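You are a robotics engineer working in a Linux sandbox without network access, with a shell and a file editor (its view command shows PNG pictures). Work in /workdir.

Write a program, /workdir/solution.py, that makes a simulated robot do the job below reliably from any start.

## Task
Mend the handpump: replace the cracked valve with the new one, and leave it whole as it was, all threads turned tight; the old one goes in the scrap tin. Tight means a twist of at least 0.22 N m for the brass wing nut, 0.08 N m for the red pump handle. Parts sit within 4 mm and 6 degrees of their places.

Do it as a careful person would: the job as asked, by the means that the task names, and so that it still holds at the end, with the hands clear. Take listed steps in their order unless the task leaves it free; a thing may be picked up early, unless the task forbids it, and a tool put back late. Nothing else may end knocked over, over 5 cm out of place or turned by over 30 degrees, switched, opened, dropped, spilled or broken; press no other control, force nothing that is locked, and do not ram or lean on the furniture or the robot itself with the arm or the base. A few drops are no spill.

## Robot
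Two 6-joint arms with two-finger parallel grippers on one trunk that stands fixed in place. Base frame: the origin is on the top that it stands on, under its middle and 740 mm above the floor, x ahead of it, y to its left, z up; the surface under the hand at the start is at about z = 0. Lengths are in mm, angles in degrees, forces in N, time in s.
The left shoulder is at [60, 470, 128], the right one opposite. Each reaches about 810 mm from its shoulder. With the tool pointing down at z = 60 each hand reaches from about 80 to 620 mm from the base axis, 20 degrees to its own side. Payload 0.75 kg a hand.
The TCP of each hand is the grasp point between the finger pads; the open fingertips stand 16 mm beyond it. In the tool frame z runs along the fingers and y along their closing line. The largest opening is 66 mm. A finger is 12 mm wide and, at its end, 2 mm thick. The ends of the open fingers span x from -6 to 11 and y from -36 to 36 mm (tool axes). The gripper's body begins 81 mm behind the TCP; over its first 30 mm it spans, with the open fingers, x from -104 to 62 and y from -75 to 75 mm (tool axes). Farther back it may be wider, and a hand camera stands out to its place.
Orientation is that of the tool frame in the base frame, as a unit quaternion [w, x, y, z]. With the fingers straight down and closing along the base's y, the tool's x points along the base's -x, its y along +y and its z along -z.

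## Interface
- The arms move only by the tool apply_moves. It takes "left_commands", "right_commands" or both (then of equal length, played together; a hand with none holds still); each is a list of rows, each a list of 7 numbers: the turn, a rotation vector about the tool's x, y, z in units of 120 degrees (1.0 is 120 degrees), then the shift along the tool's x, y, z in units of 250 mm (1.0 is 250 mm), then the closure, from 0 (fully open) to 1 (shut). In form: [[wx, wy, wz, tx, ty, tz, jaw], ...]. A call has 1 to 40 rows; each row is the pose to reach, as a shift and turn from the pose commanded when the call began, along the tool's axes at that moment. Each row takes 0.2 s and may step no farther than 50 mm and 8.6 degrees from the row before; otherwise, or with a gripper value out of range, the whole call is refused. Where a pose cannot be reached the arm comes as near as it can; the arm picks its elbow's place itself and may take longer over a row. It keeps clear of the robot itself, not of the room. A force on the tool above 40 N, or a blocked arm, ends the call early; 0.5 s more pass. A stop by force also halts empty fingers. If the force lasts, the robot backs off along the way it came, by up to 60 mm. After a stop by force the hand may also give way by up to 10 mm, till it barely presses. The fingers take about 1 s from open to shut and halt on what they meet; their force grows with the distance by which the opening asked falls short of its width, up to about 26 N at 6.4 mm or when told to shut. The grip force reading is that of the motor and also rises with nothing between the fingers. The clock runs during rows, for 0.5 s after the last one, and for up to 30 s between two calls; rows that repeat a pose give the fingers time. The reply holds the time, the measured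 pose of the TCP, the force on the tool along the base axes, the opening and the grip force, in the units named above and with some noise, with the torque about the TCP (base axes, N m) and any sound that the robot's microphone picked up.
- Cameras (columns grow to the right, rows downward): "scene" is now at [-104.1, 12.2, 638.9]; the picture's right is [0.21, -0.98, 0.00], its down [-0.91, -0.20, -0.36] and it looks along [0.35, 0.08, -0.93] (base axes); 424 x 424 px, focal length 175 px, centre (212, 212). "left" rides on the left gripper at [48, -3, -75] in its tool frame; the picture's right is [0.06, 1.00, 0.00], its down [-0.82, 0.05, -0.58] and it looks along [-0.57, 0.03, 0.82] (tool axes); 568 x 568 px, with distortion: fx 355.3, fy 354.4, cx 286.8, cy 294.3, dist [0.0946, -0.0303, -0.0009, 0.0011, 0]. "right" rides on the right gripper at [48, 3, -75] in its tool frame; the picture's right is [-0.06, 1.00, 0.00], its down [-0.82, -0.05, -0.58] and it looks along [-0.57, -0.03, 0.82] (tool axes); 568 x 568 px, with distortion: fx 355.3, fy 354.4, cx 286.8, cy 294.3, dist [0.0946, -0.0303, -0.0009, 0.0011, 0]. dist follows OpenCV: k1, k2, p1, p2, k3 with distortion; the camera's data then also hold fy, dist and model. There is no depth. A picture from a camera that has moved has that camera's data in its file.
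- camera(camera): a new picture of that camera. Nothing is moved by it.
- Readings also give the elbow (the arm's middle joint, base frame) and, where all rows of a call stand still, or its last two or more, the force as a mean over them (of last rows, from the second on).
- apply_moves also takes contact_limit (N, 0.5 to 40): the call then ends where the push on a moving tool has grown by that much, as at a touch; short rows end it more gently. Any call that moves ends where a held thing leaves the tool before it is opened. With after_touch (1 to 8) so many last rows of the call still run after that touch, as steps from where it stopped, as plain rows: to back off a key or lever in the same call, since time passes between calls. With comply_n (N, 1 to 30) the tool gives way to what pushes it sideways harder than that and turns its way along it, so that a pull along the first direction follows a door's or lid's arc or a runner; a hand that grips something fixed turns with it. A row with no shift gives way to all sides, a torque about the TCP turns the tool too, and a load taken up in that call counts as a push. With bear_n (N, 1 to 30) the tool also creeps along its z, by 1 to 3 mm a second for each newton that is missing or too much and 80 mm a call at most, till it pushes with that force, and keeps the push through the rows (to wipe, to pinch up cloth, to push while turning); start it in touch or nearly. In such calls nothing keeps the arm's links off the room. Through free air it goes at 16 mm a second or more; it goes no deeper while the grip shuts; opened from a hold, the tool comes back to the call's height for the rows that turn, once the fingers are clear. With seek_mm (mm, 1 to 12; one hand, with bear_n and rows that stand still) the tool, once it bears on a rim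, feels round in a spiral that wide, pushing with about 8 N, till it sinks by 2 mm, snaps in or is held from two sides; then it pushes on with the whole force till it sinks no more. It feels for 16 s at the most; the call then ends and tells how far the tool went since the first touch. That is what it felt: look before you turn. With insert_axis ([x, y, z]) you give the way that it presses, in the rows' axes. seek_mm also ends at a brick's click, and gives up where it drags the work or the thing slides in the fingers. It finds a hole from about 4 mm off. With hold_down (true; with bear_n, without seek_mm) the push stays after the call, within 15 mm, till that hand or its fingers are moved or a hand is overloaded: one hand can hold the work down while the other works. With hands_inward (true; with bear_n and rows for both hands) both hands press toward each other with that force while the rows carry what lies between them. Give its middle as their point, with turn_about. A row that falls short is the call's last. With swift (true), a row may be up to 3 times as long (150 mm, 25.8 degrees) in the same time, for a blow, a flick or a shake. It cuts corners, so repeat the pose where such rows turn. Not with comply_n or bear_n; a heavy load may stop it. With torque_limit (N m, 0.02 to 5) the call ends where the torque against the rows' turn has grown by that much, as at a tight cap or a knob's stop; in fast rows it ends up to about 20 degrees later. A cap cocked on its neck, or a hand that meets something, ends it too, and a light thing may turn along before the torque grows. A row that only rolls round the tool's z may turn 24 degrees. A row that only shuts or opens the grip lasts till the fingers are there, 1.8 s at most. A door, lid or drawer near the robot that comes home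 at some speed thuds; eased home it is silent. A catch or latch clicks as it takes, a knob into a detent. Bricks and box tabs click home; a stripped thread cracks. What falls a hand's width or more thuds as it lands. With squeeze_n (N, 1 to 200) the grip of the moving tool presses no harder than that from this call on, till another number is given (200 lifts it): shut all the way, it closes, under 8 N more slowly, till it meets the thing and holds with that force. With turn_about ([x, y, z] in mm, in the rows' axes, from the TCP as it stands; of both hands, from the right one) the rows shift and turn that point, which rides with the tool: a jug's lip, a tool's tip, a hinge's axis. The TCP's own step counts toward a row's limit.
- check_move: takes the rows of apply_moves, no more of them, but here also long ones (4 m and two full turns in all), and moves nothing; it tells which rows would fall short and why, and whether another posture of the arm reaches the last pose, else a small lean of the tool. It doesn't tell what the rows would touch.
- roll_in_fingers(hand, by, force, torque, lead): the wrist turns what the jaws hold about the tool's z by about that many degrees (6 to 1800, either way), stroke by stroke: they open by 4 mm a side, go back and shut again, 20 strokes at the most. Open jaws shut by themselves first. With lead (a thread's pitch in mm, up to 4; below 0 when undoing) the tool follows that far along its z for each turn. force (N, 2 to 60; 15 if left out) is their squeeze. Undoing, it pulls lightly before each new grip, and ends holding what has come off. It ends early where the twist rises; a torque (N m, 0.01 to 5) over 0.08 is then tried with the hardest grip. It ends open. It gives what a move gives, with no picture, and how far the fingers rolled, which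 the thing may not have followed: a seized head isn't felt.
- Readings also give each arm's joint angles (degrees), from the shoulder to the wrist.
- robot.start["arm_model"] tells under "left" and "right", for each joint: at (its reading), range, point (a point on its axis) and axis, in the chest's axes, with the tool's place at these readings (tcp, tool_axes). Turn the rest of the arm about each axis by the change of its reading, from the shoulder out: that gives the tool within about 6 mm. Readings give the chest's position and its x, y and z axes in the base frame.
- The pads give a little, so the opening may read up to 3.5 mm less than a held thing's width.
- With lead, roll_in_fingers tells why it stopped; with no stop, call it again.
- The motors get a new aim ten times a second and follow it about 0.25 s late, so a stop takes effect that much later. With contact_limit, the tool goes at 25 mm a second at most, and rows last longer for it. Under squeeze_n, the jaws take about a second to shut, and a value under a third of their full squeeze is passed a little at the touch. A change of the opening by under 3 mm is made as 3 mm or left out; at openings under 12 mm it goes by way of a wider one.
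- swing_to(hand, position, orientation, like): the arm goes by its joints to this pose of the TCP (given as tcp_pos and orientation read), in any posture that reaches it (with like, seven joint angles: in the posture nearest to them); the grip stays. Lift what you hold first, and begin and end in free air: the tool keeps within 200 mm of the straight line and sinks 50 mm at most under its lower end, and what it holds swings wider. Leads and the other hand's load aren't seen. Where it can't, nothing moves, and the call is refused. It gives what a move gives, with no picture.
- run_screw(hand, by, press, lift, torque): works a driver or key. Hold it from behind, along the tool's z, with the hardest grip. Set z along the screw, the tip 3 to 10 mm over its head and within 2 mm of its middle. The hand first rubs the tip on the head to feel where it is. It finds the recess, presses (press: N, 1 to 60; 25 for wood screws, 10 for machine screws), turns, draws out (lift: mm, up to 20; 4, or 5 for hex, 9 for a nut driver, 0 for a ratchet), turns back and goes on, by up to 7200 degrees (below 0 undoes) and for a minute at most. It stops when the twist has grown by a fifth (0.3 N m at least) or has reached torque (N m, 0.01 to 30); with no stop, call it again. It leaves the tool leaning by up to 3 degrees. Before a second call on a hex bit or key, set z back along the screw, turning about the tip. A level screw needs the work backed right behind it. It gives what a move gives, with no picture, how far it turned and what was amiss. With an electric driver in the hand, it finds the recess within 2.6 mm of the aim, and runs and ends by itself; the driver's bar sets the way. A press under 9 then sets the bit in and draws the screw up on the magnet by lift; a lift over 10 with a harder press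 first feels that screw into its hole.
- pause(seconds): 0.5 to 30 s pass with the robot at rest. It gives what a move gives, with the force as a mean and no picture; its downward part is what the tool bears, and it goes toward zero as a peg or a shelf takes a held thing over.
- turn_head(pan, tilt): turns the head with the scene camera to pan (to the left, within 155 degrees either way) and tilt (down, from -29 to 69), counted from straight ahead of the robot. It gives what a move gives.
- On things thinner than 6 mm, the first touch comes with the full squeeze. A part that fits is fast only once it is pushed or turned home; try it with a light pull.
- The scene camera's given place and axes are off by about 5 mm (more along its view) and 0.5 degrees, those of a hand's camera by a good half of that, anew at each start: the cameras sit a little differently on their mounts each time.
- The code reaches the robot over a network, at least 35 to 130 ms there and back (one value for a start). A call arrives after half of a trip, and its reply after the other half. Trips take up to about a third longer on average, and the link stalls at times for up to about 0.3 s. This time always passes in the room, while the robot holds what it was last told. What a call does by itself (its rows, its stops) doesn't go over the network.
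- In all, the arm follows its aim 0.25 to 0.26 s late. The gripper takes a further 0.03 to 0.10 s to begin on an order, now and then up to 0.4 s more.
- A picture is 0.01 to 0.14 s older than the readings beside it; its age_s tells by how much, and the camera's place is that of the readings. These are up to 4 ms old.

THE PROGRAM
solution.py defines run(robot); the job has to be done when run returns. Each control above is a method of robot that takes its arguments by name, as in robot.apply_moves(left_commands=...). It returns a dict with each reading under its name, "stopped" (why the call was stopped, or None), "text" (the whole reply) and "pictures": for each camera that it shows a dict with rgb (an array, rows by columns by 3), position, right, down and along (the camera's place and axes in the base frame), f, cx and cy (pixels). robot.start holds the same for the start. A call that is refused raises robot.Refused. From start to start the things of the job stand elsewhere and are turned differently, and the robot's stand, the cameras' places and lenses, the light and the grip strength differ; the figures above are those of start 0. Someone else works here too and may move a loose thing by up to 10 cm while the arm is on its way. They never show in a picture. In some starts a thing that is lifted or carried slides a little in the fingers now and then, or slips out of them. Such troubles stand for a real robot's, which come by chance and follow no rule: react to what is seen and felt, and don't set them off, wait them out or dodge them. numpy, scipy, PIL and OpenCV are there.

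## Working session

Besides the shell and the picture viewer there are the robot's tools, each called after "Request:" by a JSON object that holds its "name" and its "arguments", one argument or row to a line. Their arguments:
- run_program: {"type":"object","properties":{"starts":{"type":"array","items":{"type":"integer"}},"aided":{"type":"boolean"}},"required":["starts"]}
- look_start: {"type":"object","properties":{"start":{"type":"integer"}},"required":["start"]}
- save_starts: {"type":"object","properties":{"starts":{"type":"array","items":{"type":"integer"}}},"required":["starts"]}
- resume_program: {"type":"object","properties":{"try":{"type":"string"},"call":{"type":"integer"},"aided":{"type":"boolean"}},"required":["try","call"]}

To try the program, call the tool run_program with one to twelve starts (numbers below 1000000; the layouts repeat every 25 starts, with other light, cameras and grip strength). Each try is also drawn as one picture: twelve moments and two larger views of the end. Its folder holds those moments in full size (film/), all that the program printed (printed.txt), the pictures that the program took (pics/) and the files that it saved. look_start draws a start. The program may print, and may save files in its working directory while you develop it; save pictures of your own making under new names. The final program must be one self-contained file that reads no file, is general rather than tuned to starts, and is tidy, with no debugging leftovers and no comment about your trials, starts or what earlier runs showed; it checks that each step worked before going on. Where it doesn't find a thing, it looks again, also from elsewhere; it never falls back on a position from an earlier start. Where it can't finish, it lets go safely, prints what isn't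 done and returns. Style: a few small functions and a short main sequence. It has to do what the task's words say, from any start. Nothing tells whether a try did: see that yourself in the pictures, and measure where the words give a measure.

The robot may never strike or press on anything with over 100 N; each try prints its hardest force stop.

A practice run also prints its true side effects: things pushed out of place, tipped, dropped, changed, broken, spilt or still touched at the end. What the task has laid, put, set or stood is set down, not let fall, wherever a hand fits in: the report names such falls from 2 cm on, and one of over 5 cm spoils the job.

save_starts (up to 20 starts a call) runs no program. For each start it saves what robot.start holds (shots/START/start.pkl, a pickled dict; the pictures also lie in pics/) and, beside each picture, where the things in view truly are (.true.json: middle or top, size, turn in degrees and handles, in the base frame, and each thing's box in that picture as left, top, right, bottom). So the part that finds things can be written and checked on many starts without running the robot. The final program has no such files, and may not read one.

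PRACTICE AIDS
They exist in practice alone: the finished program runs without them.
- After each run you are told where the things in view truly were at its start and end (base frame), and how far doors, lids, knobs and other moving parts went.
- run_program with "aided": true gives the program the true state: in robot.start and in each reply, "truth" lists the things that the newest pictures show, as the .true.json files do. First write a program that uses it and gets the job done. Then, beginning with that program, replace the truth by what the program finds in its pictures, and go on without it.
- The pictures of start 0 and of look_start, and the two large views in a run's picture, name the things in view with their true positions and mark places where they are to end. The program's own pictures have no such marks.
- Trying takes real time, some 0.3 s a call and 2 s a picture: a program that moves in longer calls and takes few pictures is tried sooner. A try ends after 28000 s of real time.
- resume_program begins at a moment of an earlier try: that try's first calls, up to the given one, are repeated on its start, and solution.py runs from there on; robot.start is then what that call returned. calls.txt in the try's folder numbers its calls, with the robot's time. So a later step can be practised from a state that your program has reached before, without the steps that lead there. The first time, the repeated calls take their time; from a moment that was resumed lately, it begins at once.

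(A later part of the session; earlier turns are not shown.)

```bash
cd /workdir && cat src/g_handling.py
```

```text
# ---------------------------------------------------------------- taking, carrying and setting down

CORNERS = np.vstack([solid.points for solid in HAND + fingers(66)])
SPOTS = [(-10, 165), (20, 210), (-40, 220), (80, 120), (45, -150), (100, -160), (140, -40), (195, -158), (215, -130), (200, -380), (300, -250), (270, -380)]


def comfort(arm, bench, T, opening, dots):
    """How well the hand can stand at T: with room to the dots and the leaflet, and with its wrist near the robot."""
    corners = apply(T, CORNERS)
    if corners[:, 2].min() < -5 or not arm.reaches(T):
        return -99
    elbow, wrist = apply(inv(arm.origin()), arm.chain(arm.posture(T))[1][[2, 4]])
    links = np.vstack([np.linspace(elbow, wrist, 15), np.linspace(wrist, apply(T, -Z * 90), 5)])
    room = min(clearance(T, opening, dots), bench.leaflet.distance(corners), bench.leaflet.distance(links) - 30)
    return min(room, 22) - arm.wrist(T)[0] / 100 if room > -4 else -99


def free_places(bench, part):
    """The poses in which a part can rest for a while elsewhere on the bare top, the nearest first."""
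    dots, spots = bench.dots(part), sorted((np.linalg.norm(spot - part.pose[:2, 3]), spot) for spot in SPOTS)
    poses = [upright([*spot, 0], a) @ rest for way, spot in spots if way > 15 for a in range(0, 360, 30) for rest in part.rests]
    return [T for T in poses if part.bulk.distance(apply(inv(T), dots)) > 15]


def next_grip(arm, bench, part, holds):
    """The hand and hold to grip a part with. Where arm has no room for one of holds yet, also the places to move it to."""
    dots, grips, goals, places, best = bench.dots(part), [(arm, hold) for hold in holds], [], [], (-90,)

    def suits(hand, hold, T):
        against = hold.mark + 3 * (hand is not arm) + 4 * part.missed.count(hold) * (T is part.pose)
        return comfort(hand, bench, T @ hold.pose, part.opening, dots) - against

    for cost in range(0, 72, 12):
        for score, hand, hold in sorted(((suits(*grip, part.pose) - cost, *grip) for grip in grips), key=lambda g: -g[0])[:12]:
            if score > best[0] and hand.may_go(part.pose @ hold.pose):
                best = score, hand, hold, goals
        if best[0] > -cost or best[1:] and part.over_seat(part.pose):
            break
        places = places or free_places(bench, part)
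        goals = [T for T in places if any(suits(*grip, T) > 5 for grip in grips)]
        grips = [(hand, hold) for hand in bench.arms for hold in part.holds + part.spare if any(suits(hand, hold, T) > 5 for T in goals)]
    if not best[1:]:
        find(arm, bench, part)  # a next try should not start from a misjudged pose
        raise Trouble(f"no hand can get at the {part.name}")
    note("take", part.name, best[1].name, best[0], len(best[3]), H(part.pose @ best[2].pose))  # dev
    return best[1:]


def close_on(arm, part, hold, way_in):
    """Go to a hold on a part by this last shift, and grip; tells whether the part is in the fingers."""
    goal = part.pose @ hold.pose
    arm.move(shift(goal, -way_in))
    arm.settle(shift(goal, -way_in), 2)
    arm.move(goal, mm=10)
    arm.settle(goal, 1.8, 3)
    before = gap(goal, arm.here())  # dev
    width = arm.grip(0)
    note("grip", part.name, hold.width, before, S(arm), tru(part.name, part.pose[:3, 3]))  # dev
    if abs(width - hold.width) < hold.play:
        arm.load, arm.held, arm.narrowest = part, inv(arm.here()) @ part.pose, width - hold.play * 1.7
        arm.held[1, 3] = inv(hold.pose)[1, 3]
    else:
        arm.grip(part.opening)
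    return arm.load is part


def let_go(arm):
    part, arm.load = arm.load, None
    part.pose = levelled(arm.here() @ arm.held)
    arm.grip(part.opening)


def pick_up(arm, bench, part, hold):
    """Go over a part and grip it if it is still there; if not, find it. Tells whether the hand holds it."""
    expected = part.pose
    make_way(arm, bench)
    arm.rise()
    arm.grip(part.opening)
    part.missed.append(hold)
    arm.travel(shift(expected @ hold.pose, Z * 30))
    if not see(arm, part):
        find(arm, bench, part)
    elif np.linalg.norm(gap(expected, part.pose)) < 15 and close_on(arm, part, hold, -Z * 15):
        part.missed.clear()
    return arm.load is part


def take(arm, bench, part, holds=None):
    """Grip a part by one of its holds. If need be, first stand it up or move it to where that can be done."""
    for _ in range(12):
        if arm.load is part:
            return
        hand, hold, goals = next_grip(arm, bench, part, holds or part.holds)
        if pick_up(hand, bench, part, hold) and goals:
            put(hand, bench, goals)
            rest(hand)
    raise Trouble(f"the {part.name} could not be gripped")


def bring(arm, T):
    """Carry the held part to pose T, with its foot above the studs on the way."""
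    goal = T @ inv(arm.held)
    arm.travel(goal, max(HIGH, STUD_TOP + 22 + goal[2, 3] - T[2, 3]))
    arm.settle(goal, 2)


def lower(arm, height):
    """Go straight down till the held part is at this height or stands on something; gives the part's pose."""
    start = arm.here()
    way = (start @ arm.held)[2, 3] - height
    for down in np.arange(2, way + 12, 2):
        arm.move(shift(start, -Z * down))
        sunk = start[2, 3] - arm.here()[2, 3]
        note("  down", down, gap(start, arm.here()) @ carry(pose(start[:3, :3])).T, arm.get("force"))  # dev
        if sunk > way or down > sunk + 12 or arm.get("force")[2] > 5:
            break
    arm.move(shift(arm.here(), -Z))
    return arm.here() @ arm.held


def facing(arm, spots, sides):
    """The poses of the held part, upright at these spots, at which the wrist leans toward these sides."""
    x, y, _ = -inv(arm.held)[:3, 2]
    return [upright([*spot, 0][:3], side - np.degrees(np.arctan2(y, x))) for spot in spots for side in sides]


def best_place(arm, bench, places):
    """Of these poses for the held part, the first that leaves ample room, or else the one that leaves most."""
    part, dots = arm.load, bench.dots(arm.load)

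    def score(T):
        room = comfort(arm, bench, T @ inv(arm.held), part.opening, dots), part.bulk.distance(apply(inv(T), dots))
        return min(*room, 12) - tilt(T) / 5

    for T in sorted(places, key=score, reverse=True)[:12]:
        if score(T) > -90 and arm.may_go(T @ inv(arm.held)):
            note("place", part.name, score(T), P(T), H(T @ inv(arm.held)))  # dev
            return T
    raise Trouble(f"there is no place for the {part.name}")


def set_down(arm, bench, place):
    """Set the held part down at a place just under it, and see where it stands."""
    part = arm.load
    arm.move(shift(place, Z * 8) @ inv(arm.held), mm=8)
    lower(arm, place[2, 3] - 2)
    let_go(arm)
    part.pose[2, 3] = place[2, 3]
    arm.move(shift(arm.here(), Z * 30), mm=10)
    if not see(arm, part):
        find(arm, bench, part)


def put(arm, bench, places):
    place = best_place(arm, bench, places)
    bring(arm, shift(place, Z * 20))
    set_down(arm, bench, place)


def put_aside(arm, bench, part, spots, sides):
    take(arm, bench, part)
    put(arm, bench, facing(arm, spots, sides))


def line_up(arm, goal, eye):
    """Hold the held part at goal, as the camera of the arm eye sees it among the pump parts around its seat.

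    Only its spout tells the barrel's angle, and that is hidden from there."""
    part = arm.load
    doubt = 4, 4, 8 if part.period == 180 else .01, 2, 2, 3
    for _ in range(4):
        picture, hand = eye.picture(), [arm.hand()]
        eye.learn(picture, part.around, hand + [(arm.here() @ arm.held, part.shape)])
        T = locate(picture, part, arm.here() @ arm.held, doubt, hand)
        if T is None:
            raise Trouble(f"the {part.name} cannot be seen in the hand")
        arm.held = inv(arm.here()) @ T
        note("  line_up", gap(goal, T))  # dev
        if np.abs(gap(goal, T) / [1, 1, 1, .6, .6, 1.5]).max() < 1:
            return
        arm.move(goal @ inv(arm.held), mm=5, deg=3)
        arm.settle(goal @ inv(arm.held), .6, 8)
    if np.abs(gap(goal, arm.here() @ arm.held)).max() > 3:
        raise Trouble(f"the {part.name} does not line up")


def insert(arm, seat, mouth, eye):
    """Lower the held part into its seat, whose mouth is at this height; where it catches, try a little beside."""
    part = arm.load
    for aside in ((0, 0), (0, 0), (0, 0), (0, -1), (0, 1), (1, 0), (-1, 0), (0, 0)):
        line_up(arm, shift(seat, [*aside, mouth + 3 - seat[2, 3]]), eye)
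        above, reached = arm.here(), lower(arm, seat[2, 3] + .5)
        reached[2, 3] = max(reached[2, 3], seat[2, 3])
        seen = locate(eye.picture(), part, reached, (2, 2, 3, 2, 2, 2), [arm.hand()])
        note("insert", part.name, aside, P(reached), tru(part.name, reached[:3, 3]))  # dev
        if seen is not None and part.in_seat(seen):
            return
        arm.move(shift(above, Z * 5), mm=5)
    raise Trouble(f"the {part.name} does not go into its seat")


def leave_seated(arm, eye):
    """Let go of the part just fitted, and see that it stays in its seat."""
    part = arm.load
    let_go(arm)
    if not (see(eye, part, [arm.hand()]) and part.in_seat(part.pose)):
        raise Trouble(f"the {part.name} is not in its seat")
```

```bash
cd /workdir && cat src/i_job.py src/e_parts.py
```

```text
# ---------------------------------------------------------------- the job

# Where things are put aside, and the sides that the wrist may lean toward there.
NUT_PLACES = {"left": ([(x, y) for y in (135, 165, 200, 240) for x in (0, -30, 35, -65, -100)], range(0, 101, 20)),
              "right": ([(300, -250), (320, -150), (330, -470)], (-90, -70))}
PISTON_PLACES = [(270, -380), (330, -320)], (-65,)
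BARREL_PLACES = [(45, -150), (60, -170), (100, -160)], (20, 10, 0, 40)
BETWEEN_HANDS = [(195, -158), (215, -130)], (145, 135)


def remove_nut(arm, bench):
    nut = bench.nuts[arm.name]
    if on_stud(arm, bench, nut):
        unscrew(arm, nut)
    put_aside(arm, bench, nut, *NUT_PLACES[arm.name])


def scrap(arm, bench):
    """Set the cracked valve down in the tin."""
    valve, tin = bench.old, bench.tin
    for _ in range(5):
        if not arm.load and np.all(np.abs((inv(tin.pose) @ valve.pose)[:3, 3]) < [35, 35, 25]):
            return
        take(arm, bench, valve, knob_holds(42))
        expected = tin.pose[:3, 3]
        place = best_place(arm, bench, facing(arm, [(*expected[:2], 4)], range(-90, 41, 10)))
        bring(arm, shift(place, Z * 70))
        if not see(arm, tin, [(arm.here() @ arm.held, VALVE)]):
            find(arm, bench, tin)
        elif np.linalg.norm(tin.pose[:3, 3] - expected) < 15:
            set_down(arm, bench, place)
    raise Trouble("the cracked valve does not get into the tin")


def fit_valve(arm, bench):
    take(arm, bench, bench.new)
    seat = facing(arm, [VALVE_SEAT[:3, 3]], [0])[0]
    bring(arm, shift(seat, Z * 25))
    insert(arm, seat, COLLAR_TOP, arm)
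    leave_seated(arm, arm)


def see_spout(arm, barrel):
    """Measure how the barrel is turned in its seat; tells whether it is there."""
    picture = arm.picture()
    T = max((turn(BARREL_SEAT, a, Z) for a in range(-60, 61, 3)), key=lambda T: picture.cover(HOME, BASE + placed(T, BARREL)))
    T, share, _ = picture.spot([turn(T, a, Z) for a in (-3, 0, 3)], BARREL, (1, 1, 3, 2, 2, 1), [(HOME, BASE)])
    note("spout", share, P(T), tru("barrel"))  # dev
    barrel.pose = levelled(T)
    return share > .5 and barrel.in_seat(T)


def square_barrel(arm, barrel):
    """Turn the barrel in its seat till the spout points as it did, with the fingers above the spout and off the studs."""
    for _ in range(8):
        arm.move(shift(arm.here(), Z * 10), shift(BARREL_SEAT @ barrel.holds[0].pose, Z * 30), mm=10)
        if see_spout(arm, barrel):
            off = yaw(barrel.pose)
            if abs(off) < 3:
                return
            if close_on(arm, barrel, Hold(tool(Z * 97, 55 + np.clip(off, 0, 18) - off, 21, (3.5, 0, 8)), 57), -Z * 24):
                arm.move(turn(arm.here(), -np.clip(off, -18, 18), Z), deg=2)
                let_go(arm)
    raise Trouble("the spout does not point the right way")


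def fit_barrel(arm, bench, eye):
    take(arm, bench, bench.barrel)
    bring(arm, shift(BARREL_SEAT, Z * 20))
    eye.travel(eye.view(Z * 45, -60, 25, 230))
    insert(arm, BARREL_SEAT, COLLAR_TOP, eye)
    leave_seated(arm, eye)
    square_barrel(arm, bench.barrel)


def fit_piston(arm, bench, eye):
    """Lower the piston into the barrel. The plate rides on its head till it lies on the barrel, over the studs."""
    take(arm, bench, bench.piston)
    hover = facing(arm, [Z * (STUD_TOP + 12)], [-65])[0]
    bring(arm, hover)
    eye.travel(eye.view(Z * 165, 70, 15, 250))
    piston, held = arm.load, arm.held
    arm.load, arm.held = bench.plate, held @ upright(Z * HEAD, -yaw(hover))
    try:
        insert(arm, PLATE_SEAT, STUD_TOP + 3, eye)
    finally:
        arm.load, arm.held = piston, held
    lower(arm, PISTON_SEAT[2, 3])
    leave_seated(arm, eye)


def square_handle(arm, bench):
    """Turn the handle back over the studs. It swivels freely, so the shutting fingers do the last of that."""
    piston, hold = bench.piston, handle_hold(90)
    arm.rise()
    arm.grip(piston.opening)
    for _ in range(4):
        arm.travel(shift(PISTON_SEAT @ hold.pose, Z * 30))
        if see(arm, piston) and abs(wrap(yaw(piston.pose), 180)) < 2.5:
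            return
        spun = np.clip(wrap(yaw(piston.pose) + 48, 180) - 28, -100, 0)
        piston.pose = turn(PISTON_SEAT, spun, Z)
        arm.move(shift(piston.pose @ hold.pose, Z * 30))
        if close_on(arm, piston, hold, -Z * 15):
            arm.move(*(turn(arm.here(), -spun * k, Z) for k in (.25, .5, .75, 1)))
            let_go(arm)
    raise Trouble("the handle does not stay straight")


def remove_piston(arm, bench, other):
    if bench.piston.over_seat(bench.piston.pose):
        make_way(other, bench)
        square_handle(other, bench)
    put_aside(arm, bench, bench.piston, *PISTON_PLACES)


def fit_nut(arm, bench, tight):
    nut = bench.nuts[arm.name]
    if not on_stud(arm, bench, nut):
        start_nut(arm, bench, nut)
    screw_down(arm, nut, tight)


def plan(left, right, bench):
    """The steps of the job: what each is called, its function, its arm and the function's other arguments."""
    return [("take off the left wing nut", remove_nut, left),
            ("take off the right wing nut", remove_nut, right),
            ("lift out the piston and the plate", remove_piston, right, left),
            ("lift off the barrel", put_aside, left, bench.barrel, *BARREL_PLACES),
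            ("take out the cracked valve", put_aside, left, bench.old, *BETWEEN_HANDS),
            ("put the cracked valve in the tin", scrap, right),
            ("fit the new valve", fit_valve, left),
            ("fit the barrel", fit_barrel, left, right),
            ("fit the piston and the plate", fit_piston, right, left),
            ("turn the handle clear of the studs", square_handle, left),
            ("screw on the left wing nut", fit_nut, left, False),  # tightened alone, it would tip the plate
            ("screw on and tighten the right wing nut", fit_nut, right, True),
            ("tighten the left wing nut", fit_nut, left, True),
            ("make sure of the right wing nut", fit_nut, right, True),
            ("leave the handle as it was", square_handle, left)]


def empty_hands(bench):
    """After a trouble: find what has slipped, leave what is fast, and set down what is loose."""
    for arm in bench.arms:
        part = arm.load
        if part:
            make_way(arm, bench)
            if arm.has_lost():
                let_go(arm)
                find(arm, bench, part)
            elif comes_off(arm):
                put(arm, bench, free_places(bench, part))
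            else:
                let_go(arm)


def persist(bench, step, arm, *arguments):
    """Do a step; after a trouble, take it up again from how things stand."""
    for tries_left in range(5, -1, -1):
        try:
            empty_hands(bench)
            make_way(arm, bench)
            return step(arm, bench, *arguments)
        except Trouble as trouble:
            note("TROUBLE", trouble, S(arm))  # dev
            if not tries_left:
                raise


def run(robot):
    arms, bench, to_do = (Arm(robot, "left"), Arm(robot, "right")), None, [("mend the pump",)]
    try:
        bench = survey(*arms)
        to_do = plan(*arms, bench)
        while to_do:
            checkpoint(str(15 - len(to_do)), *arms, bench)  # dev
            persist(bench, *to_do[0][1:])
            to_do.pop(0)
    except (Trouble, robot.Refused) as trouble:
        print(f"Stopped: {trouble}. Not done: {', '.join(step[0] for step in to_do)}.")
        note("GAVE UP", traceback.format_exc())  # dev
        with suppress(Trouble, robot.Refused):
            bench and empty_hands(bench)
    for arm in sorted(arms, key=lambda arm: -arm.here()[2, 3]):
        with suppress(Trouble, robot.Refused):
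            rest(arm)

# ---------------------------------------------------------------- the things on the top

@dataclass(eq=False)
class Hold:
    """A tool pose in a part's frame, the part's width there give or take play, and a mark against choosing it."""
    pose: np.ndarray
    width: float
    play: float = 3
    mark: float = 0


class Part:
    """A loose thing: its last known pose, its seat among the pump parts around, and the ways it can rest on the top.

    It looks the same after a turn by period. The job needs one of its holds; spare ones serve to bring it in reach."""

    def __init__(self, name, shape, period, seat=HOME, around=BASE, holds=(), spare=(), fallen=(), opening=52, more=()):
        self.name, self.shape, self.period, self.rests = name, shape, period, [HOME, *fallen]
        self.seat, self.pose, self.around = seat, seat, around
        self.gap, self.seen_at = 0, yaw(seat)  # of a nut: how far it stood off the plate when last seen, and at what angle
        self.drag = [.08]  # of a nut: the twists read while it ran free
        self.holds, self.spare, self.missed, self.opening = list(holds), list(spare), [], opening
        self.dots = np.vstack([solid.dots for solid in shape])
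        self.bulk = Solid(np.vstack([solid.points for solid in [*shape, *more]]))

    def over_seat(self, T):
        return np.linalg.norm((T - self.seat)[:2, 3]) < 10 and T[2, 3] > self.seat[2, 3] - 6 and tilt(T) < 20

    def in_seat(self, T):
        return np.all(np.abs(T - self.seat)[:3, 3] < [7, 7, 2.5]) and tilt(T) < 4


def clearance(T, opening, dots):
    """How far the open hand at T stays from the dots."""
    near = apply(inv(T), dots)
    return min(solid.distance(near) for solid in HAND + fingers(opening))


def lying(shape, *angles):
    """The poses in which a fallen part rests along x, for these angles of tipping and rolling."""
    poses = [pose(rot(Y * tip) @ rot(Z * roll)) for tip, roll in angles]
    return [shift(T, -Z * min(apply(T, solid.points)[:, 2].min() for solid in shape)) for T in poses]


def holds_across(rests, sides, height, *width):
    """Holds on a fallen part at this height of its axis, with the fingertips staying just above the top."""
    return [Hold(inv(rest) @ tool(point, side, lean, (3.5, 0, max(8, 17.5 - point[2]))), *width)
            for rest in rests for point in apply(rest, [Z * height]) for side in sides for lean in (-42, -20, 0, 20, 45)]


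def holds_around(height, leans, pad, width, step=10):
    return [Hold(tool(Z * height, side, lean, pad), width) for side in range(0, 360, step) for lean in leans]


def knob_holds(*leans, step=10):
    return holds_around(14, leans, (3.5, 0, 11), 20.5, step)


def nut_hold(side):
    """The hold on a nut from this side, near a multiple of 90 degrees from its wings: by the wing tips or by the hub."""
    if round(side / 90) % 2:
        return Hold(tool(Z * 15.5, side, 48, (3, 0, 8)), 38.8, mark=10)
    return Hold(tool(Z * 10.5, side, 48, (3.5, 0, 11)), 16.8)


def wing_hold(side):
    """Like the hold on the hub, but with the fingers lying flat above it, on the wings alone."""
    side = round(side / 180) * 180
    return Hold(tool(Z * 15.5 - 17.5 * heading(side), side, 70, (8.5, 0, 16)), 2, 4)


def handle_hold(side):
    return Hold(tool(Z * 169, side, 55, (3.5, 0, 6)), 17.2, mark=abs(wrap(side - 90, 180)) / 3)


def wing_nut(name, y):
    fallen = lying(NUT, (90, 68), (90, -68), (90, 90), (123, 90), (180, 90))
    spare = [Hold(tool(Z * 15.5, side, lean, (3, 0, 10)), 38.8) for side in (90, 270) for lean in (-25, 0, 25)]
    spare += holds_across(fallen, (0, 180), 15.5, 37.5, 4) + holds_across(fallen[:3], (90, 270), 6, 11.5, 3, 3)
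    return Part(f"{name} wing nut", NUT, 180, upright([0, y, PLATE_TOP], 90), SHELL,
                [nut_hold(side) for side in (0, 90, 180, 270)], spare, fallen)


def barrel():
    spout, fallen = np.vstack([solid.dots for solid in BARREL[1:]]), lying(BARREL, (90, 105), (90, -105))
    spare = holds_around(91, (-20, 21, 42), (3.5, 0, 8), 57) + holds_across(fallen, (0, 180), 46, 57)
    return Part("barrel", BARREL, 360, BARREL_SEAT, BASE, [Hold(tool(Z * 91, 55, 21, (3.5, 0, 8)), 57)],
                [hold for hold in spare if clearance(hold.pose, 66, spout) > 0], fallen, 66)


class Bench:
    """The arms, and what is known to stand on the top."""

    def __init__(self, left, right):
        self.arms, self.nuts = (left, right), {"left": wing_nut("left", STUD), "right": wing_nut("right", -STUD)}
        self.piston = Part("piston", PISTON, 180, PISTON_SEAT, SHELL,
                           [handle_hold(side + skew) for side in (90, -90) for skew in (0, 25, -25)],
                           opening=60, more=[drum(23, 0, HEAD), drum(80, HEAD, HEAD + 12)])
        self.plate, self.barrel = Part("plate", PLATE + HOLES, 180, PLATE_SEAT, BODY), barrel()
        spare = knob_holds(0, 42, 47, 56) + knob_holds(39, step=5)
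        self.old, self.new = (Part(name, shape, 1, VALVE_SEAT, BASE, knob_holds(27), spare, opening=40)
                              for name, shape in (("cracked valve", OLD_VALVE), ("new valve", VALVE)))
        self.tin = Part("scrap tin", TIN, 90, more=[drum(60, 0, 1)])
        self.parts = [*self.nuts.values(), self.piston, self.barrel, self.old, self.new, self.tin]
        self.fixed, self.leaflet, self.clutter = BASE + placed(inv(left.origin()), ROBOT), None, np.zeros((0, 3))

    def dots(self, but):
        return np.vstack([self.clutter, *(solid.dots for solid in self.fixed),
                          *(apply(part.pose, part.bulk.dots) for part in self.parts if part is not but)])
```

```bash
cd /workdir && cat src/h_nuts.py && cat t_bar4.py && cat dry.py && cat dr && cat t_plan.py
```

```text
# ---------------------------------------------------------------- the wing nuts

SIDES = {"left": (2, 95), "right": (-80, 8)}  # between which each hand can turn the nut on its side
TIGHT = .26  # N m beyond what is read while the nut runs free
LOW = 1.7  # a nut seen with a smaller gap under it may bear on the plate
UP, DOWN = 1, -1


def back(T, by):
    return T @ pose(p=-Z * by)


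def before(T):
    """Drawn back from a hold on a nut so far that open fingers pass over its wings."""
    return shift(back(T, 10), Z * 10)


def see_nut(arm, nut):
    """Measure a nut on its stud and the gap between it and the plate; tells whether it is there."""
    picture, stud = arm.picture(), nut.seat[:2, 3]
    T = locate(picture, nut, upright([*stud, nut.pose[2, 3]], yaw(nut.pose)), (.5, .5, 15, 1, 1, 3))
    if T is None or np.linalg.norm(T[:2, 3] - stud) > 5:
        return False
    plate = picture.fit(PLATE_SEAT, PLATE, (1, 1, 1, 2, 2, 1), [(T, NUT), (HOME, BASE), (PISTON_SEAT, PISTON[:1])])[0]
    seen, expected = (inv(plate) @ T)[2, 3] - 12.4, nut.gap + PITCH * wrap(yaw(T) - nut.seen_at) / 360
    nut.pose, nut.gap, nut.seen_at = upright([*stud, T[2, 3]], yaw(T)), .6 * expected + .4 * seen, yaw(T)
    note("gap", seen, nut.gap)  # dev
    return True


def on_stud(arm, bench, nut):
    """Go and see whether a nut that should be on its stud is there; if not, find it."""
    if not nut.over_seat(nut.pose):
        return False
    make_way(arm, bench)
    arm.rise()
    arm.grip(nut.opening)
    arm.travel(back(tool(nut.seat[:3, 3] + Z * 25, np.mean(SIDES[arm.name]), 48), 42))
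    if see_nut(arm, nut):
        return True
    find(arm, bench, nut)
    if nut.over_seat(nut.pose):
        raise Trouble(f"the {nut.name} cannot be made out on its stud")
    return False


def best_side(arm, nut, way):
    """The side from which a nut can be turned farthest. Fingers on the wing tips bite better early than late."""
    first, early = SIDES[arm.name][way == DOWN], 6 * (way == DOWN)
    tips = nut_hold(first - yaw(nut.pose)).width > 30
    late, beyond = 6 if tips else 12, 4 * (tips and way == DOWN and nut.gap < LOW)
    return first + way * max((way * (yaw(nut.pose) - first) + late) % 90 - late - early, -beyond)


def face_nut(arm, nut, way):
    """Bring the open hand before a nut, ready to turn it this way; gives the side."""
    for again in range(5):
        side, expected = np.clip(best_side(arm, nut, way), *SIDES[arm.name]), yaw(nut.pose)
        arm.move(arm.here() if again else before(arm.here()), before(nut.pose @ nut_hold(side - expected).pose), deg=8)
        if see_nut(arm, nut):
            if abs(best_side(arm, nut, way) - side) < 8:
                return best_side(arm, nut, way)
            if again and abs(wrap(yaw(nut.pose) - expected)) < 4:
                return side
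    raise Trouble(f"the {nut.name} is not to be seen on its stud")


def grip_nut(arm, nut, hold):
    return close_on(arm, nut, hold, 10 * (nut.pose @ hold.pose)[:3, 2])


def angle_to(side, T):
    """The turn after which the wrist of a tool at T leans toward this side."""
    return wrap(side + 180 - yaw(T))


def turn_nut(arm, side, step, press=0, **options):
    """Turn the gripped nut along its thread till the wrist leans toward this side."""
    start, stud = arm.here(), arm.load.seat[:3, 3]
    angle = angle_to(side, start)
    angles = np.linspace(0, angle, int(abs(angle) / step) + 2)[1:]
    return arm.follow([shift(turn(start, a, stud), Z * (PITCH * a / 360 - press)) for a in angles], **options)


def comes_off(arm):
    """Pull lightly on the gripped part."""
    start = arm.here()
    for up in (8, 16):
        arm.move(shift(start, Z * up), mm=4)
        note("pull", up, arm.here()[2, 3] - start[2, 3], S(arm), tru("nut", start[:3, 3]))  # dev
        if arm.here()[2, 3] - start[2, 3] < (up - 5) / 2:
            arm.move(shift(start, -Z), mm=4)
            return False
    return True


def stroke_up(arm, nut, side):
    """Grip a nut from this side and turn it up; tells whether it came off and stays in the hand."""
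    if grip_nut(arm, nut, nut_hold(side - yaw(nut.pose))):
        with suppress(Slipped):
            turn_nut(arm, SIDES[arm.name][1], 8)
            if nut.pose[2, 3] > STUD_TOP - 4 and comes_off(arm):
                return True
        note("turned", S(arm))  # dev
        let_go(arm)
    return False


def unscrew(arm, nut):
    """Undo a nut; the hand ends holding it, clear of the handle."""
    for _ in range(60):
        if stroke_up(arm, nut, face_nut(arm, nut, UP)):
            return arm.move(back(turn(arm.here(), -45, nut.seat[:3, 3]), 20), mm=8)
    raise Trouble(f"the {nut.name} does not come off")


def start_nut(arm, bench, nut):
    """Set a nut on its stud and turn it till the thread holds it."""
    first, last = SIDES[arm.name]
    take(arm, bench, nut)
    goal = shift(facing(arm, [nut.seat[:2, 3]], [last - 4])[0], Z * (STUD_TOP + 3))
    bring(arm, shift(turn(goal, -45, goal[:3, 3]), Z * 10 + 15 * heading(np.mean(SIDES[arm.name]))))
    arm.move(shift(goal, Z * 5) @ inv(arm.held), mm=8)
    for _ in range(5):
        line_up(arm, goal, arm)
        stands = lower(arm, STUD_TOP - 5)
        note("on stud", P(stands), tru("nut", stands[:3, 3]))  # dev
        if stands[2, 3] < STUD_TOP - 1:
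            turn_nut(arm, first, 4, press=4)
            if not comes_off(arm):
                nut.gap = STUD_TOP - PLATE_TOP - 2
                return let_go(arm)
        arm.move(shift(arm.here(), Z * 5), shift(goal, Z * 5) @ inv(arm.held), mm=8)
    raise Trouble(f"the {nut.name} does not take the thread")


def twist_down(arm, side):
    """Turn the gripped nut down to this side, near the plate in steps; tells whether it bore a tight twist.

    The readings chatter, so several in a row must show that. A hold on the wing tips gives way soon after, so there
    their median counts; any other hold waits at each high reading, and counts only if the twist stays."""
    nut, tips, angle, twists = arm.load, arm.get("grip_width") > 30, 0, [0, 0, 0, 0, TIGHT / 2]

    def tight():
        return (np.median(twists[-5:]) if tips else min(twists[-4:])) >= TIGHT

    with suppress(Slipped):
        if nut.gap < LOW or turn_nut(arm, side, 8, torque_limit=.15):
            start, end = arm.here(), angle_to(side, arm.here()) - 2
            while not tight() and (angle > end or twists[-1] >= TIGHT):
                if twists[-1] < (3 * TIGHT if tips else TIGHT):
                    angle = max(angle - (1.5 if max(twists[-3:]) > .4 * TIGHT else 6), end)
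                arm.follow([turn(start, angle, nut.seat[:3, 3])])
                twist = arm.get("torque")[2]
                nut.drag += [twist] * (twist < .19)
                twists.append(twist - np.median(nut.drag))
                note("  tighten", angle, yaw(arm.here()) - yaw(start), S(arm), tru("nut", start[:3, 3]))  # dev
            arm.move(arm.here())
    return tight()


def stroke_down(arm, nut, side):
    """Grip a nut from this side and turn it down; tells whether it bore a tight twist.

    A hub that resists slips till the wings meet the fingers, and so stays short of where the wing tips can be gripped.
    For that last bit the left hand has room to turn on farther, and the right one to grip the wings themselves."""
    last = end = SIDES[arm.name][0]
    hold = nut_hold(side - yaw(nut.pose))
    if side - last < 45 and hold.width < 30 and nut.gap < LOW:
        hold, end = (hold, last - 20) if arm.name == "left" else (wing_hold(side - yaw(nut.pose)), last - 5)
    if not grip_nut(arm, nut, hold):
        return False
    tight = twist_down(arm, end)
    note("turned", 1 * tight, S(arm))  # dev
    if angle_to(last, arm.here()) > 10:  # here open fingers would meet the handle
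        arm.grip(24)
        arm.move(turn(arm.here(), angle_to(last, arm.here()), nut.seat[:3, 3]))
    let_go(arm)
    return tight


def draw_back(arm, nut):
    arm.move(before(arm.here()), back(tool(nut.pose[:3, 3] + Z * 22, np.mean(SIDES[arm.name]), 48), 22))


def is_home(nut):
    """Whether a nut stands about as it did at first, where it just reaches the plate."""
    return nut.gap < PITCH / 4 and abs(wrap(yaw(nut.pose) - yaw(nut.seat) + 15, 180)) < 35


def screw_down(arm, nut, tight):
    """Turn a nut down till it is tight, or else only till it reaches the plate."""
    for _ in range(int(12 + 6 * max(nut.gap, 0))):
        side = face_nut(arm, nut, DOWN)
        if not tight and is_home(nut) or stroke_down(arm, nut, side) and nut.gap < LOW:
            return draw_back(arm, nut)
    draw_back(arm, nut)
    raise Trouble(f"the {nut.name} does not come tight")
from dv import *
import re,time
b=barrel();ims=[]
def run1(r,s,show=()):
    L=open('runs/%03d_start%d/log.txt'%(r,s)).read().split('\n');out=''
    for i,l in enumerate(L):
        if ' PIC ' in l: n=int(l.split()[3]);arm=l.split()[4]
        m=re.search(r' (see|found) barrel.*\(\[(.*?)\] yaw (\S+) tilt (\S+)\)',l) or re.search(r' (spout) .*\(\[(.*?)\] yaw (\S+) tilt (\S+)\)',l)
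        if not m or n>152: continue
        p0=[float(v) for v in m[2].split()];y=float(m[3]);t=float(m[4])
        if arm=='right' and np.hypot(*p0[:2])<20: continue
        if m[1]=='see' and float(l.split()[4])<.5: continue
        p=pic(r,s,n)
        if t>20: T=max((upright([*p0[:2],0],a)@x for a in range(0,360,2) for x in b.rests[1:]),key=lambda T:-abs(wrap(yaw(T)-y))*50+p.cover(T,BARREL[:1]));T=p.fit(T,BARREL,(2,2,5,3,3,3))[0]
        else: T=upright(p0,y)
        t0=time.time();U,sh=by_spout(p,T);out+=' #%d %.0f>%.0f%s %.2f'%(n,y,yaw(U),'F' if U[:3,2]@T[:3,2]<0 else '',sh)
        if n in show: ims.append(zoom(p,apply(U,Z*50),260,[(U,BARREL)],300))
    print(s,out,'%.1fs'%(time.time()-t0))
run1(37,68,(116,117,118,119));run1(37,65,(121,122,123,124,129,130));run1(37,71,range(200))
for s in(66,67,69,70,72,73,75,88): run1(37,s)
for r,s in((36,61),(36,62),(36,64),(36,53),(36,58),(36,59),(36,55),(36,56),(36,57),(33,31),(33,32),(33,33),(33,36),(33,39),(33,40),(33,41),(33,43),(33,44)): run1(r,s)
run1(37,70,(97,));grid(ims[-2:],2)
# kinematic dry run of prog.run over layouts: python3 dry.py starts... 
import re,sys,inspect,collections
from pl import *
import prog
S0=dict(s=0,bench=None,want=0,worst={},move={})
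def quat(R):
    v=np.radians(rotvec(R));a=np.linalg.norm(v);return [np.cos(a/2),*(v/a*np.sin(a/2))]
def where():
    n=[f.function for f in inspect.stack(0)][::-1];n=[x for x in n if x not in('<module>','run','send','follow','move','where','audit','main','settle','<genexpr>','<lambda>','call')];return '/'.join(n[-3:])
def audit(arm,G,q):
    T=inv(arm.origin())@G;s=S0['s'];Pn,r,n0=body(arm.name,T,arm.get('grip_width'),q);b=S0['bench'];d={}
    own=Pn[:n0];extra=apply(T@arm.held,np.vstack([x.dots for x in arm.load.shape])[::5]) if arm.load else np.zeros((0,3))
    if arm.load and arm.load.name=='piston': extra=np.vstack([extra,apply(T@arm.held@upright(Z*24,-25),PLATE[0].dots)])
    A=np.vstack([Pn,extra]);R=np.r_[r,np.zeros(len(extra))]
    d['leaf']=(sbox(apply(LEAF[s],A),[0,-210,0],[40,210,303])-R).min()
    for k in('mast','ring'): d[k]=(OB[k](A)-R).min()
    d['bases']=min(scyl(np.vstack([own,extra]),-70,y,90,0,90).min() for y in(390,-550))
    free=arm.load is not None and np.hypot(*((T@arm.held)[:2,3]-(arm.load.seat if arm.load.seat is not None else HOME)[:2,3]))>3
    B=A if free else Pn;RB=R if free else r
    if not(S0.get('nutwork')): d['studs']=(OB['studs'](B)-RB).min()
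    d['base']=(OB['base'](B)-RB).min()
    for p in (b.parts if b else []):
        if p is arm.load or (p.name=='piston' and any(a.load is b.plate for a in S0['arms'])) or p is S0.get('target') or p.pose is None or any(a.load is p for a in S0['arms']): continue
        Q=apply(inv(p.pose),B);near=np.linalg.norm(Q[:,:2],axis=1)<160
        if near.any(): d[p.name]=min(((Q[near]@so.planes[:,:3].T+so.planes[:,3]).max(1)-RB[near]).min() for so in p.shape)
    for a in S0['arms']:
        if a is not arm:
            o,ro,_=body(a.name,a.here(),66,a.joints());from scipy.spatial import cKDTree
            dd,i=cKDTree(o[::3]).query(Pn[::3]);d['other']=(dd-ro[::3][i]-r[::3]).min()
    d['limit']=np.minimum(q-LIM[:,0],LIM[:,1]-q).min()*3+5
    k=min(d,key=d.get);tag=arm.name[0]+' '+where()+' '+(arm.load.name if arm.load else S0['target'].name if S0.get('target') else '')
    if d[k]<S0['worst'].get((tag,k),(LIMIT,))[0]: S0['worst'][tag,k]=(d[k],s,T[:3,3].round().astype(int).tolist(),np.round(q).astype(int).tolist() if k=='limit' else '')
def send(arm,poses,**o):
    q=arm.joints();n=arm.name+'_';Arm.reply=dict(Arm.reply)
    for i,G in enumerate(poses):
        g=gap(arm.command,G);assert np.linalg.norm(g[:3])<8.6 and np.linalg.norm(g[3:])<50
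        arm.command=G;q=arm.solve(G,q);S0['rows']+=1
        if np.abs(gap(G,arm.chain(q)[2])).max()>1: S0.get('un')==where() or S0.update(un=where()) or print('unreachable',S0['s'],where(),(G[:3,3]-O).round())
        if np.linalg.norm(g)>1.5: audit(arm,G,q)
    arm.reply[n+'tcp_pos']=G[:3,3];arm.reply[n+'orientation']=quat(G[:3,:3]);arm.reply[n+'joint angles']=np.insert(q,2,0)
    arm.reply[n+'grip_width']=S0['want'] if arm.jaw==1 and not arm.load else arm.get('grip_width') if arm.jaw==1 else 66*(1-arm.jaw)
Arm.send=send;Arm.may_go=Arm.reaches;Arm.SOFT=np.zeros(6)
def fol(arm,path,**o):
    q=arm.joints();poses=[arm.command]
    for T in path:
        q=arm.aim(T,q);q[0]=min(q[0],arm.WAIST+1);poses+=between(poses[-1],arm.chain(q)[2],45,8.5)
    send(arm,poses[1:])
Arm.follow=fol;Arm.settle=lambda *a,**k:None
class Pic:
    def shows(s,T,p,o=()): return 1
    def has(s,c,T,p):
        p=apply(T,p)+Z*2;return 1.*((OB['ring'](p)>0)&(sbox(apply(pose(rot(Y*29))@LEAF[S0['s']],p),[0,-210,-9],[250,210,303])>0))
Arm.picture=lambda a:Pic();Arm.learn=lambda *a,**k:True
def patch(name,f): setattr(prog,name,f)
_init=Arm.__init__
def init(a,*x): _init(a,*x);a.pump=pose(p=O);S0['arms'].append(a)
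Rb.Refused=ZeroDivisionError
Arm.__init__=init
_b=Bench.__init__
def binit(b,*x): _b(b,*x);S0['bench']=b
_chart=prog.chart
def chart(b,ps):
    if S0['s'] in(0,10,13,2,21,3,5,9):
        import dv;ps=[dv.pic(30,S0['s'],n) for n in [*range(9,15),*range(21,26)]]
    _chart(b,ps);c=b.leaflet.points;true=apply(inv(LEAF[S0['s']]),[[0,-210,0],[0,210,0]])
    if 'LF' in prog.os.environ: print(S0['s'],[(c[np.linalg.norm(c-t,axis=1).argmin()]-t)[:2].round().tolist() for t in true],len(b.clutter))
patch('chart',chart)
Bench.__init__=binit
patch('find_pump',lambda a:a.look([160,60,130]-O,50,10,380))
def spot(p,bench,part):
    L=LAY[S0['s']]
    if part.name=='new valve' and part.pose is part.seat: part.pose=upright([*S0['move'].get('valve',L['valve'][0]),0]-O)
    if part.name=='scrap tin' and part.pose is part.seat: t=L['tin'] or LAY[0]['tin'];part.pose=upright([*t[0],0]-O,t[1])
    return True
patch('recognise',spot)
def see_nut(arm,nut):
    nut.pose=upright([*nut.seat[:2,3],nut.pose[2,3]],yaw(nut.pose));nut.gap=nut.pose[2,3]-147;return True
patch('see_nut',see_nut)
def see_spout(arm,b):
    if not S0.get('spun'): S0['spun']=1;b.pose=turn(BARREL_SEAT,float(prog.os.environ.get('SPIN',0))*(-1)**S0['s'],Z)
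    return True
patch('see_spout',see_spout);
patch('locate',lambda p,part,T,*a,**k:T.copy())
patch('comes_off',lambda arm:(arm.here()@arm.held)[2,3]>154.5)
_c=prog.close_on
def close_on(arm,part,hold,*a):
    S0['want']=hold.width;r=_c(arm,part,hold,*a)
    if part.name=='piston': arm.held=min((inv(handle_hold(s).pose) for s in(90,-90)),key=lambda h:np.linalg.norm(gap(h,arm.held)))
    return r
patch('close_on',close_on)
def wrapf(name,key,val):
    f=getattr(prog,name,None)
    def call(*a,**k):
        old=S0.get(key);S0[key]=val(a)
        try: return f(*a,**k)
        finally: S0[key]=old
    if f: patch(name,call)
wrapf('take','target',lambda a:a[2]);wrapf('set_down','target',lambda a:a[0].load);wrapf('square_barrel','target',lambda a:a[1]);wrapf('square_handle','target',lambda a:a[1].piston)
for n in('remove_nut','fit_nut'): wrapf(n,'nutwork',lambda a:1);wrapf(n,'target',lambda a:a[1].nuts[a[0].name])
def lower(arm,most):
    T=arm.here()@arm.held;s=arm.load.seat;floor=(154.4 if 'nut' in arm.load.name else s[2,3]) if np.hypot(*(T[:2,3]-s[:2,3]))<5 else 0
    arm.move(shift(arm.here(),Z*(floor-T[2,3])));return arm.here()@arm.held
patch('lower',lower);patch('checkpoint',lambda *a:None)
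def twist_down(arm,side):
    if arm.load.pose[2,3]<147.1: return 1
    turn_nut(arm,side,8);return 1*((arm.here()@arm.held)[2,3]<147.1)
patch('twist_down',twist_down)
LIMIT=int(prog.os.environ.get("LIM",12))
if 'V' in prog.os.environ: patch('note',lambda *a:print(S0['s'],*[('%.0f'%x if isinstance(x,float) else x) for x in a]) if a[0] in('take','place','TROUBLE') and re.search(prog.os.environ['V'],str(a[1])) else None)
if __name__=='__main__':
    for s in map(int,sys.argv[1:]):
        S0.update(s=s,bench=None,arms=[],rows=0,back=0,spun=0);prog.START=s if 'K' in prog.os.environ else 99
        try: prog._run(Rb);print(s,'rows',S0['rows'])
        except Trouble as t: print(s,'TROUBLE',t,[f.name for f in traceback.extract_tb(t.__traceback__)][-4:],[S(a) for a in S0['arms']])
    for (tag,k),v in S0['worst'].items(): print(tag,'|',k,'%.0f'%v[0],'s%d'%v[1],*v[2:])
#!/bin/bash
# dr "starts A" "starts B"
(timeout 560 python3 dry.py $1 > v/tp1.txt 2>&1 & timeout 560 python3 dry.py $2 > v/tp2.txt 2>&1 ; wait; cat v/tp1.txt v/tp2.txt | grep -v "take.*nut\|take barrel\|take cracked valve left\|nut | piston\|scrap tin -\?0 \|valve | base -3" | sed -E 's/ yaw [-0-9.]+ tilt [0-9.]+//; s/p\[[^]]*\]//; s/ +/ /g; s/ wing//' | cut -c1-110| awk '{ if ($1==p && $1+0==$1) printf "; %s", $0; else printf "\n%s", $0; p=$1}' | sed -E 's/; [0-9]+ /; /g; s/place //g; s/ [04]\.\]\)//g; s/side //g; s/lean //g; s/\(\[ ?/@/g; s/cracked valve/old/g; s/new valve/new/g; s/\. /,/g' | cut -c1-330)
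# planner on displaced / fallen parts (kinematic)
import sys,time
from dry import *
rng=np.random.default_rng(int(sys.argv[2]));what=sys.argv[1];N=int(sys.argv[3])
log=[];patch('note',lambda *a:log.append('%s%s:%.0f'%(a[2][0],'>' if a[4] else '!',a[3])+'(%s)'%re.sub(r'p\[.*\] side | lean','',a[5])) if a[0]=='take' else log.append('@%s t%s(%s)'%(re.sub(r'\. +',',',a[3][2:].split(']')[0].strip())[:-3],a[3].split('tilt ')[1][:-3],re.sub(r'p\[.*\] side | lean','',a[4]))) if a[0]=='place' else None)
for i in range(N):
    s=int(rng.integers(25));S0.update(s=s,bench=None,arms=[],rows=0)
    L,R=Arm(Rb,'left'),Arm(Rb,'right');b=prog.survey(L,R)
    b.nuts['left'].pose=upright([40,135,0],100);b.nuts['right'].pose=upright([300,-250,0],-90);b.piston.pose=upright([270,-380,0],25);b.old.pose=b.tin.pose
    b.barrel.pose=upright([45,-150,0],-35)
    part,arm={'barrel':(b.barrel,L),'valve':(b.new,L),'nutL':(b.nuts['left'],L),'nutR':(b.nuts['right'],R),'piston':(b.piston,R)}[what.rstrip('_')]
    home=part.pose
    while True:
        rest=part.rests[1+int(rng.integers(len(part.rests)-1))] if what[-1]=='_' else HOME
        T=upright(home[:3,3]+heading(rng.uniform(0,360))*rng.uniform(40,100),rng.uniform(0,360) if what[-1]=='_' else yaw(home)+rng.uniform(-30,30))@rest
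        if part.bulk.distance(apply(inv(T),b.dots(part)))>8 and b.leaflet.distance(apply(T,part.bulk.dots))>5 and min(x.distance(T[None,:3,3]+Z*5) for x in [*placed(pose(p=-O),ROBOT),*BASE,*placed(b.tin.pose,[b.tin.bulk])])>10: break
    if "AT" in prog.os.environ: T=upright([*eval(prog.os.environ["AT"]),0],rng.uniform(0,360))@rest
    part.pose=T;log.clear();t=time.time()
    try: prog.take(arm,b,part);r='ok'
    except Trouble as e: r='FAIL '+str(e)[:22]
    print(s,T[:2,3].astype(int),'t%.0f'%tilt(T),'%4.0f'%np.degrees(np.arctan2(T[1,2],T[0,2])) if what[-1]=='_' else '',r,'%.0fs'%(time.time()-t),' '.join(log)[:150])
for (tag,k),v in S0['worst'].items():
    if v[0]<3 and 'look_out' not in tag: print(tag,'|',k,'%.0f'%v[0],'s%d'%v[1],*v[2:])
```

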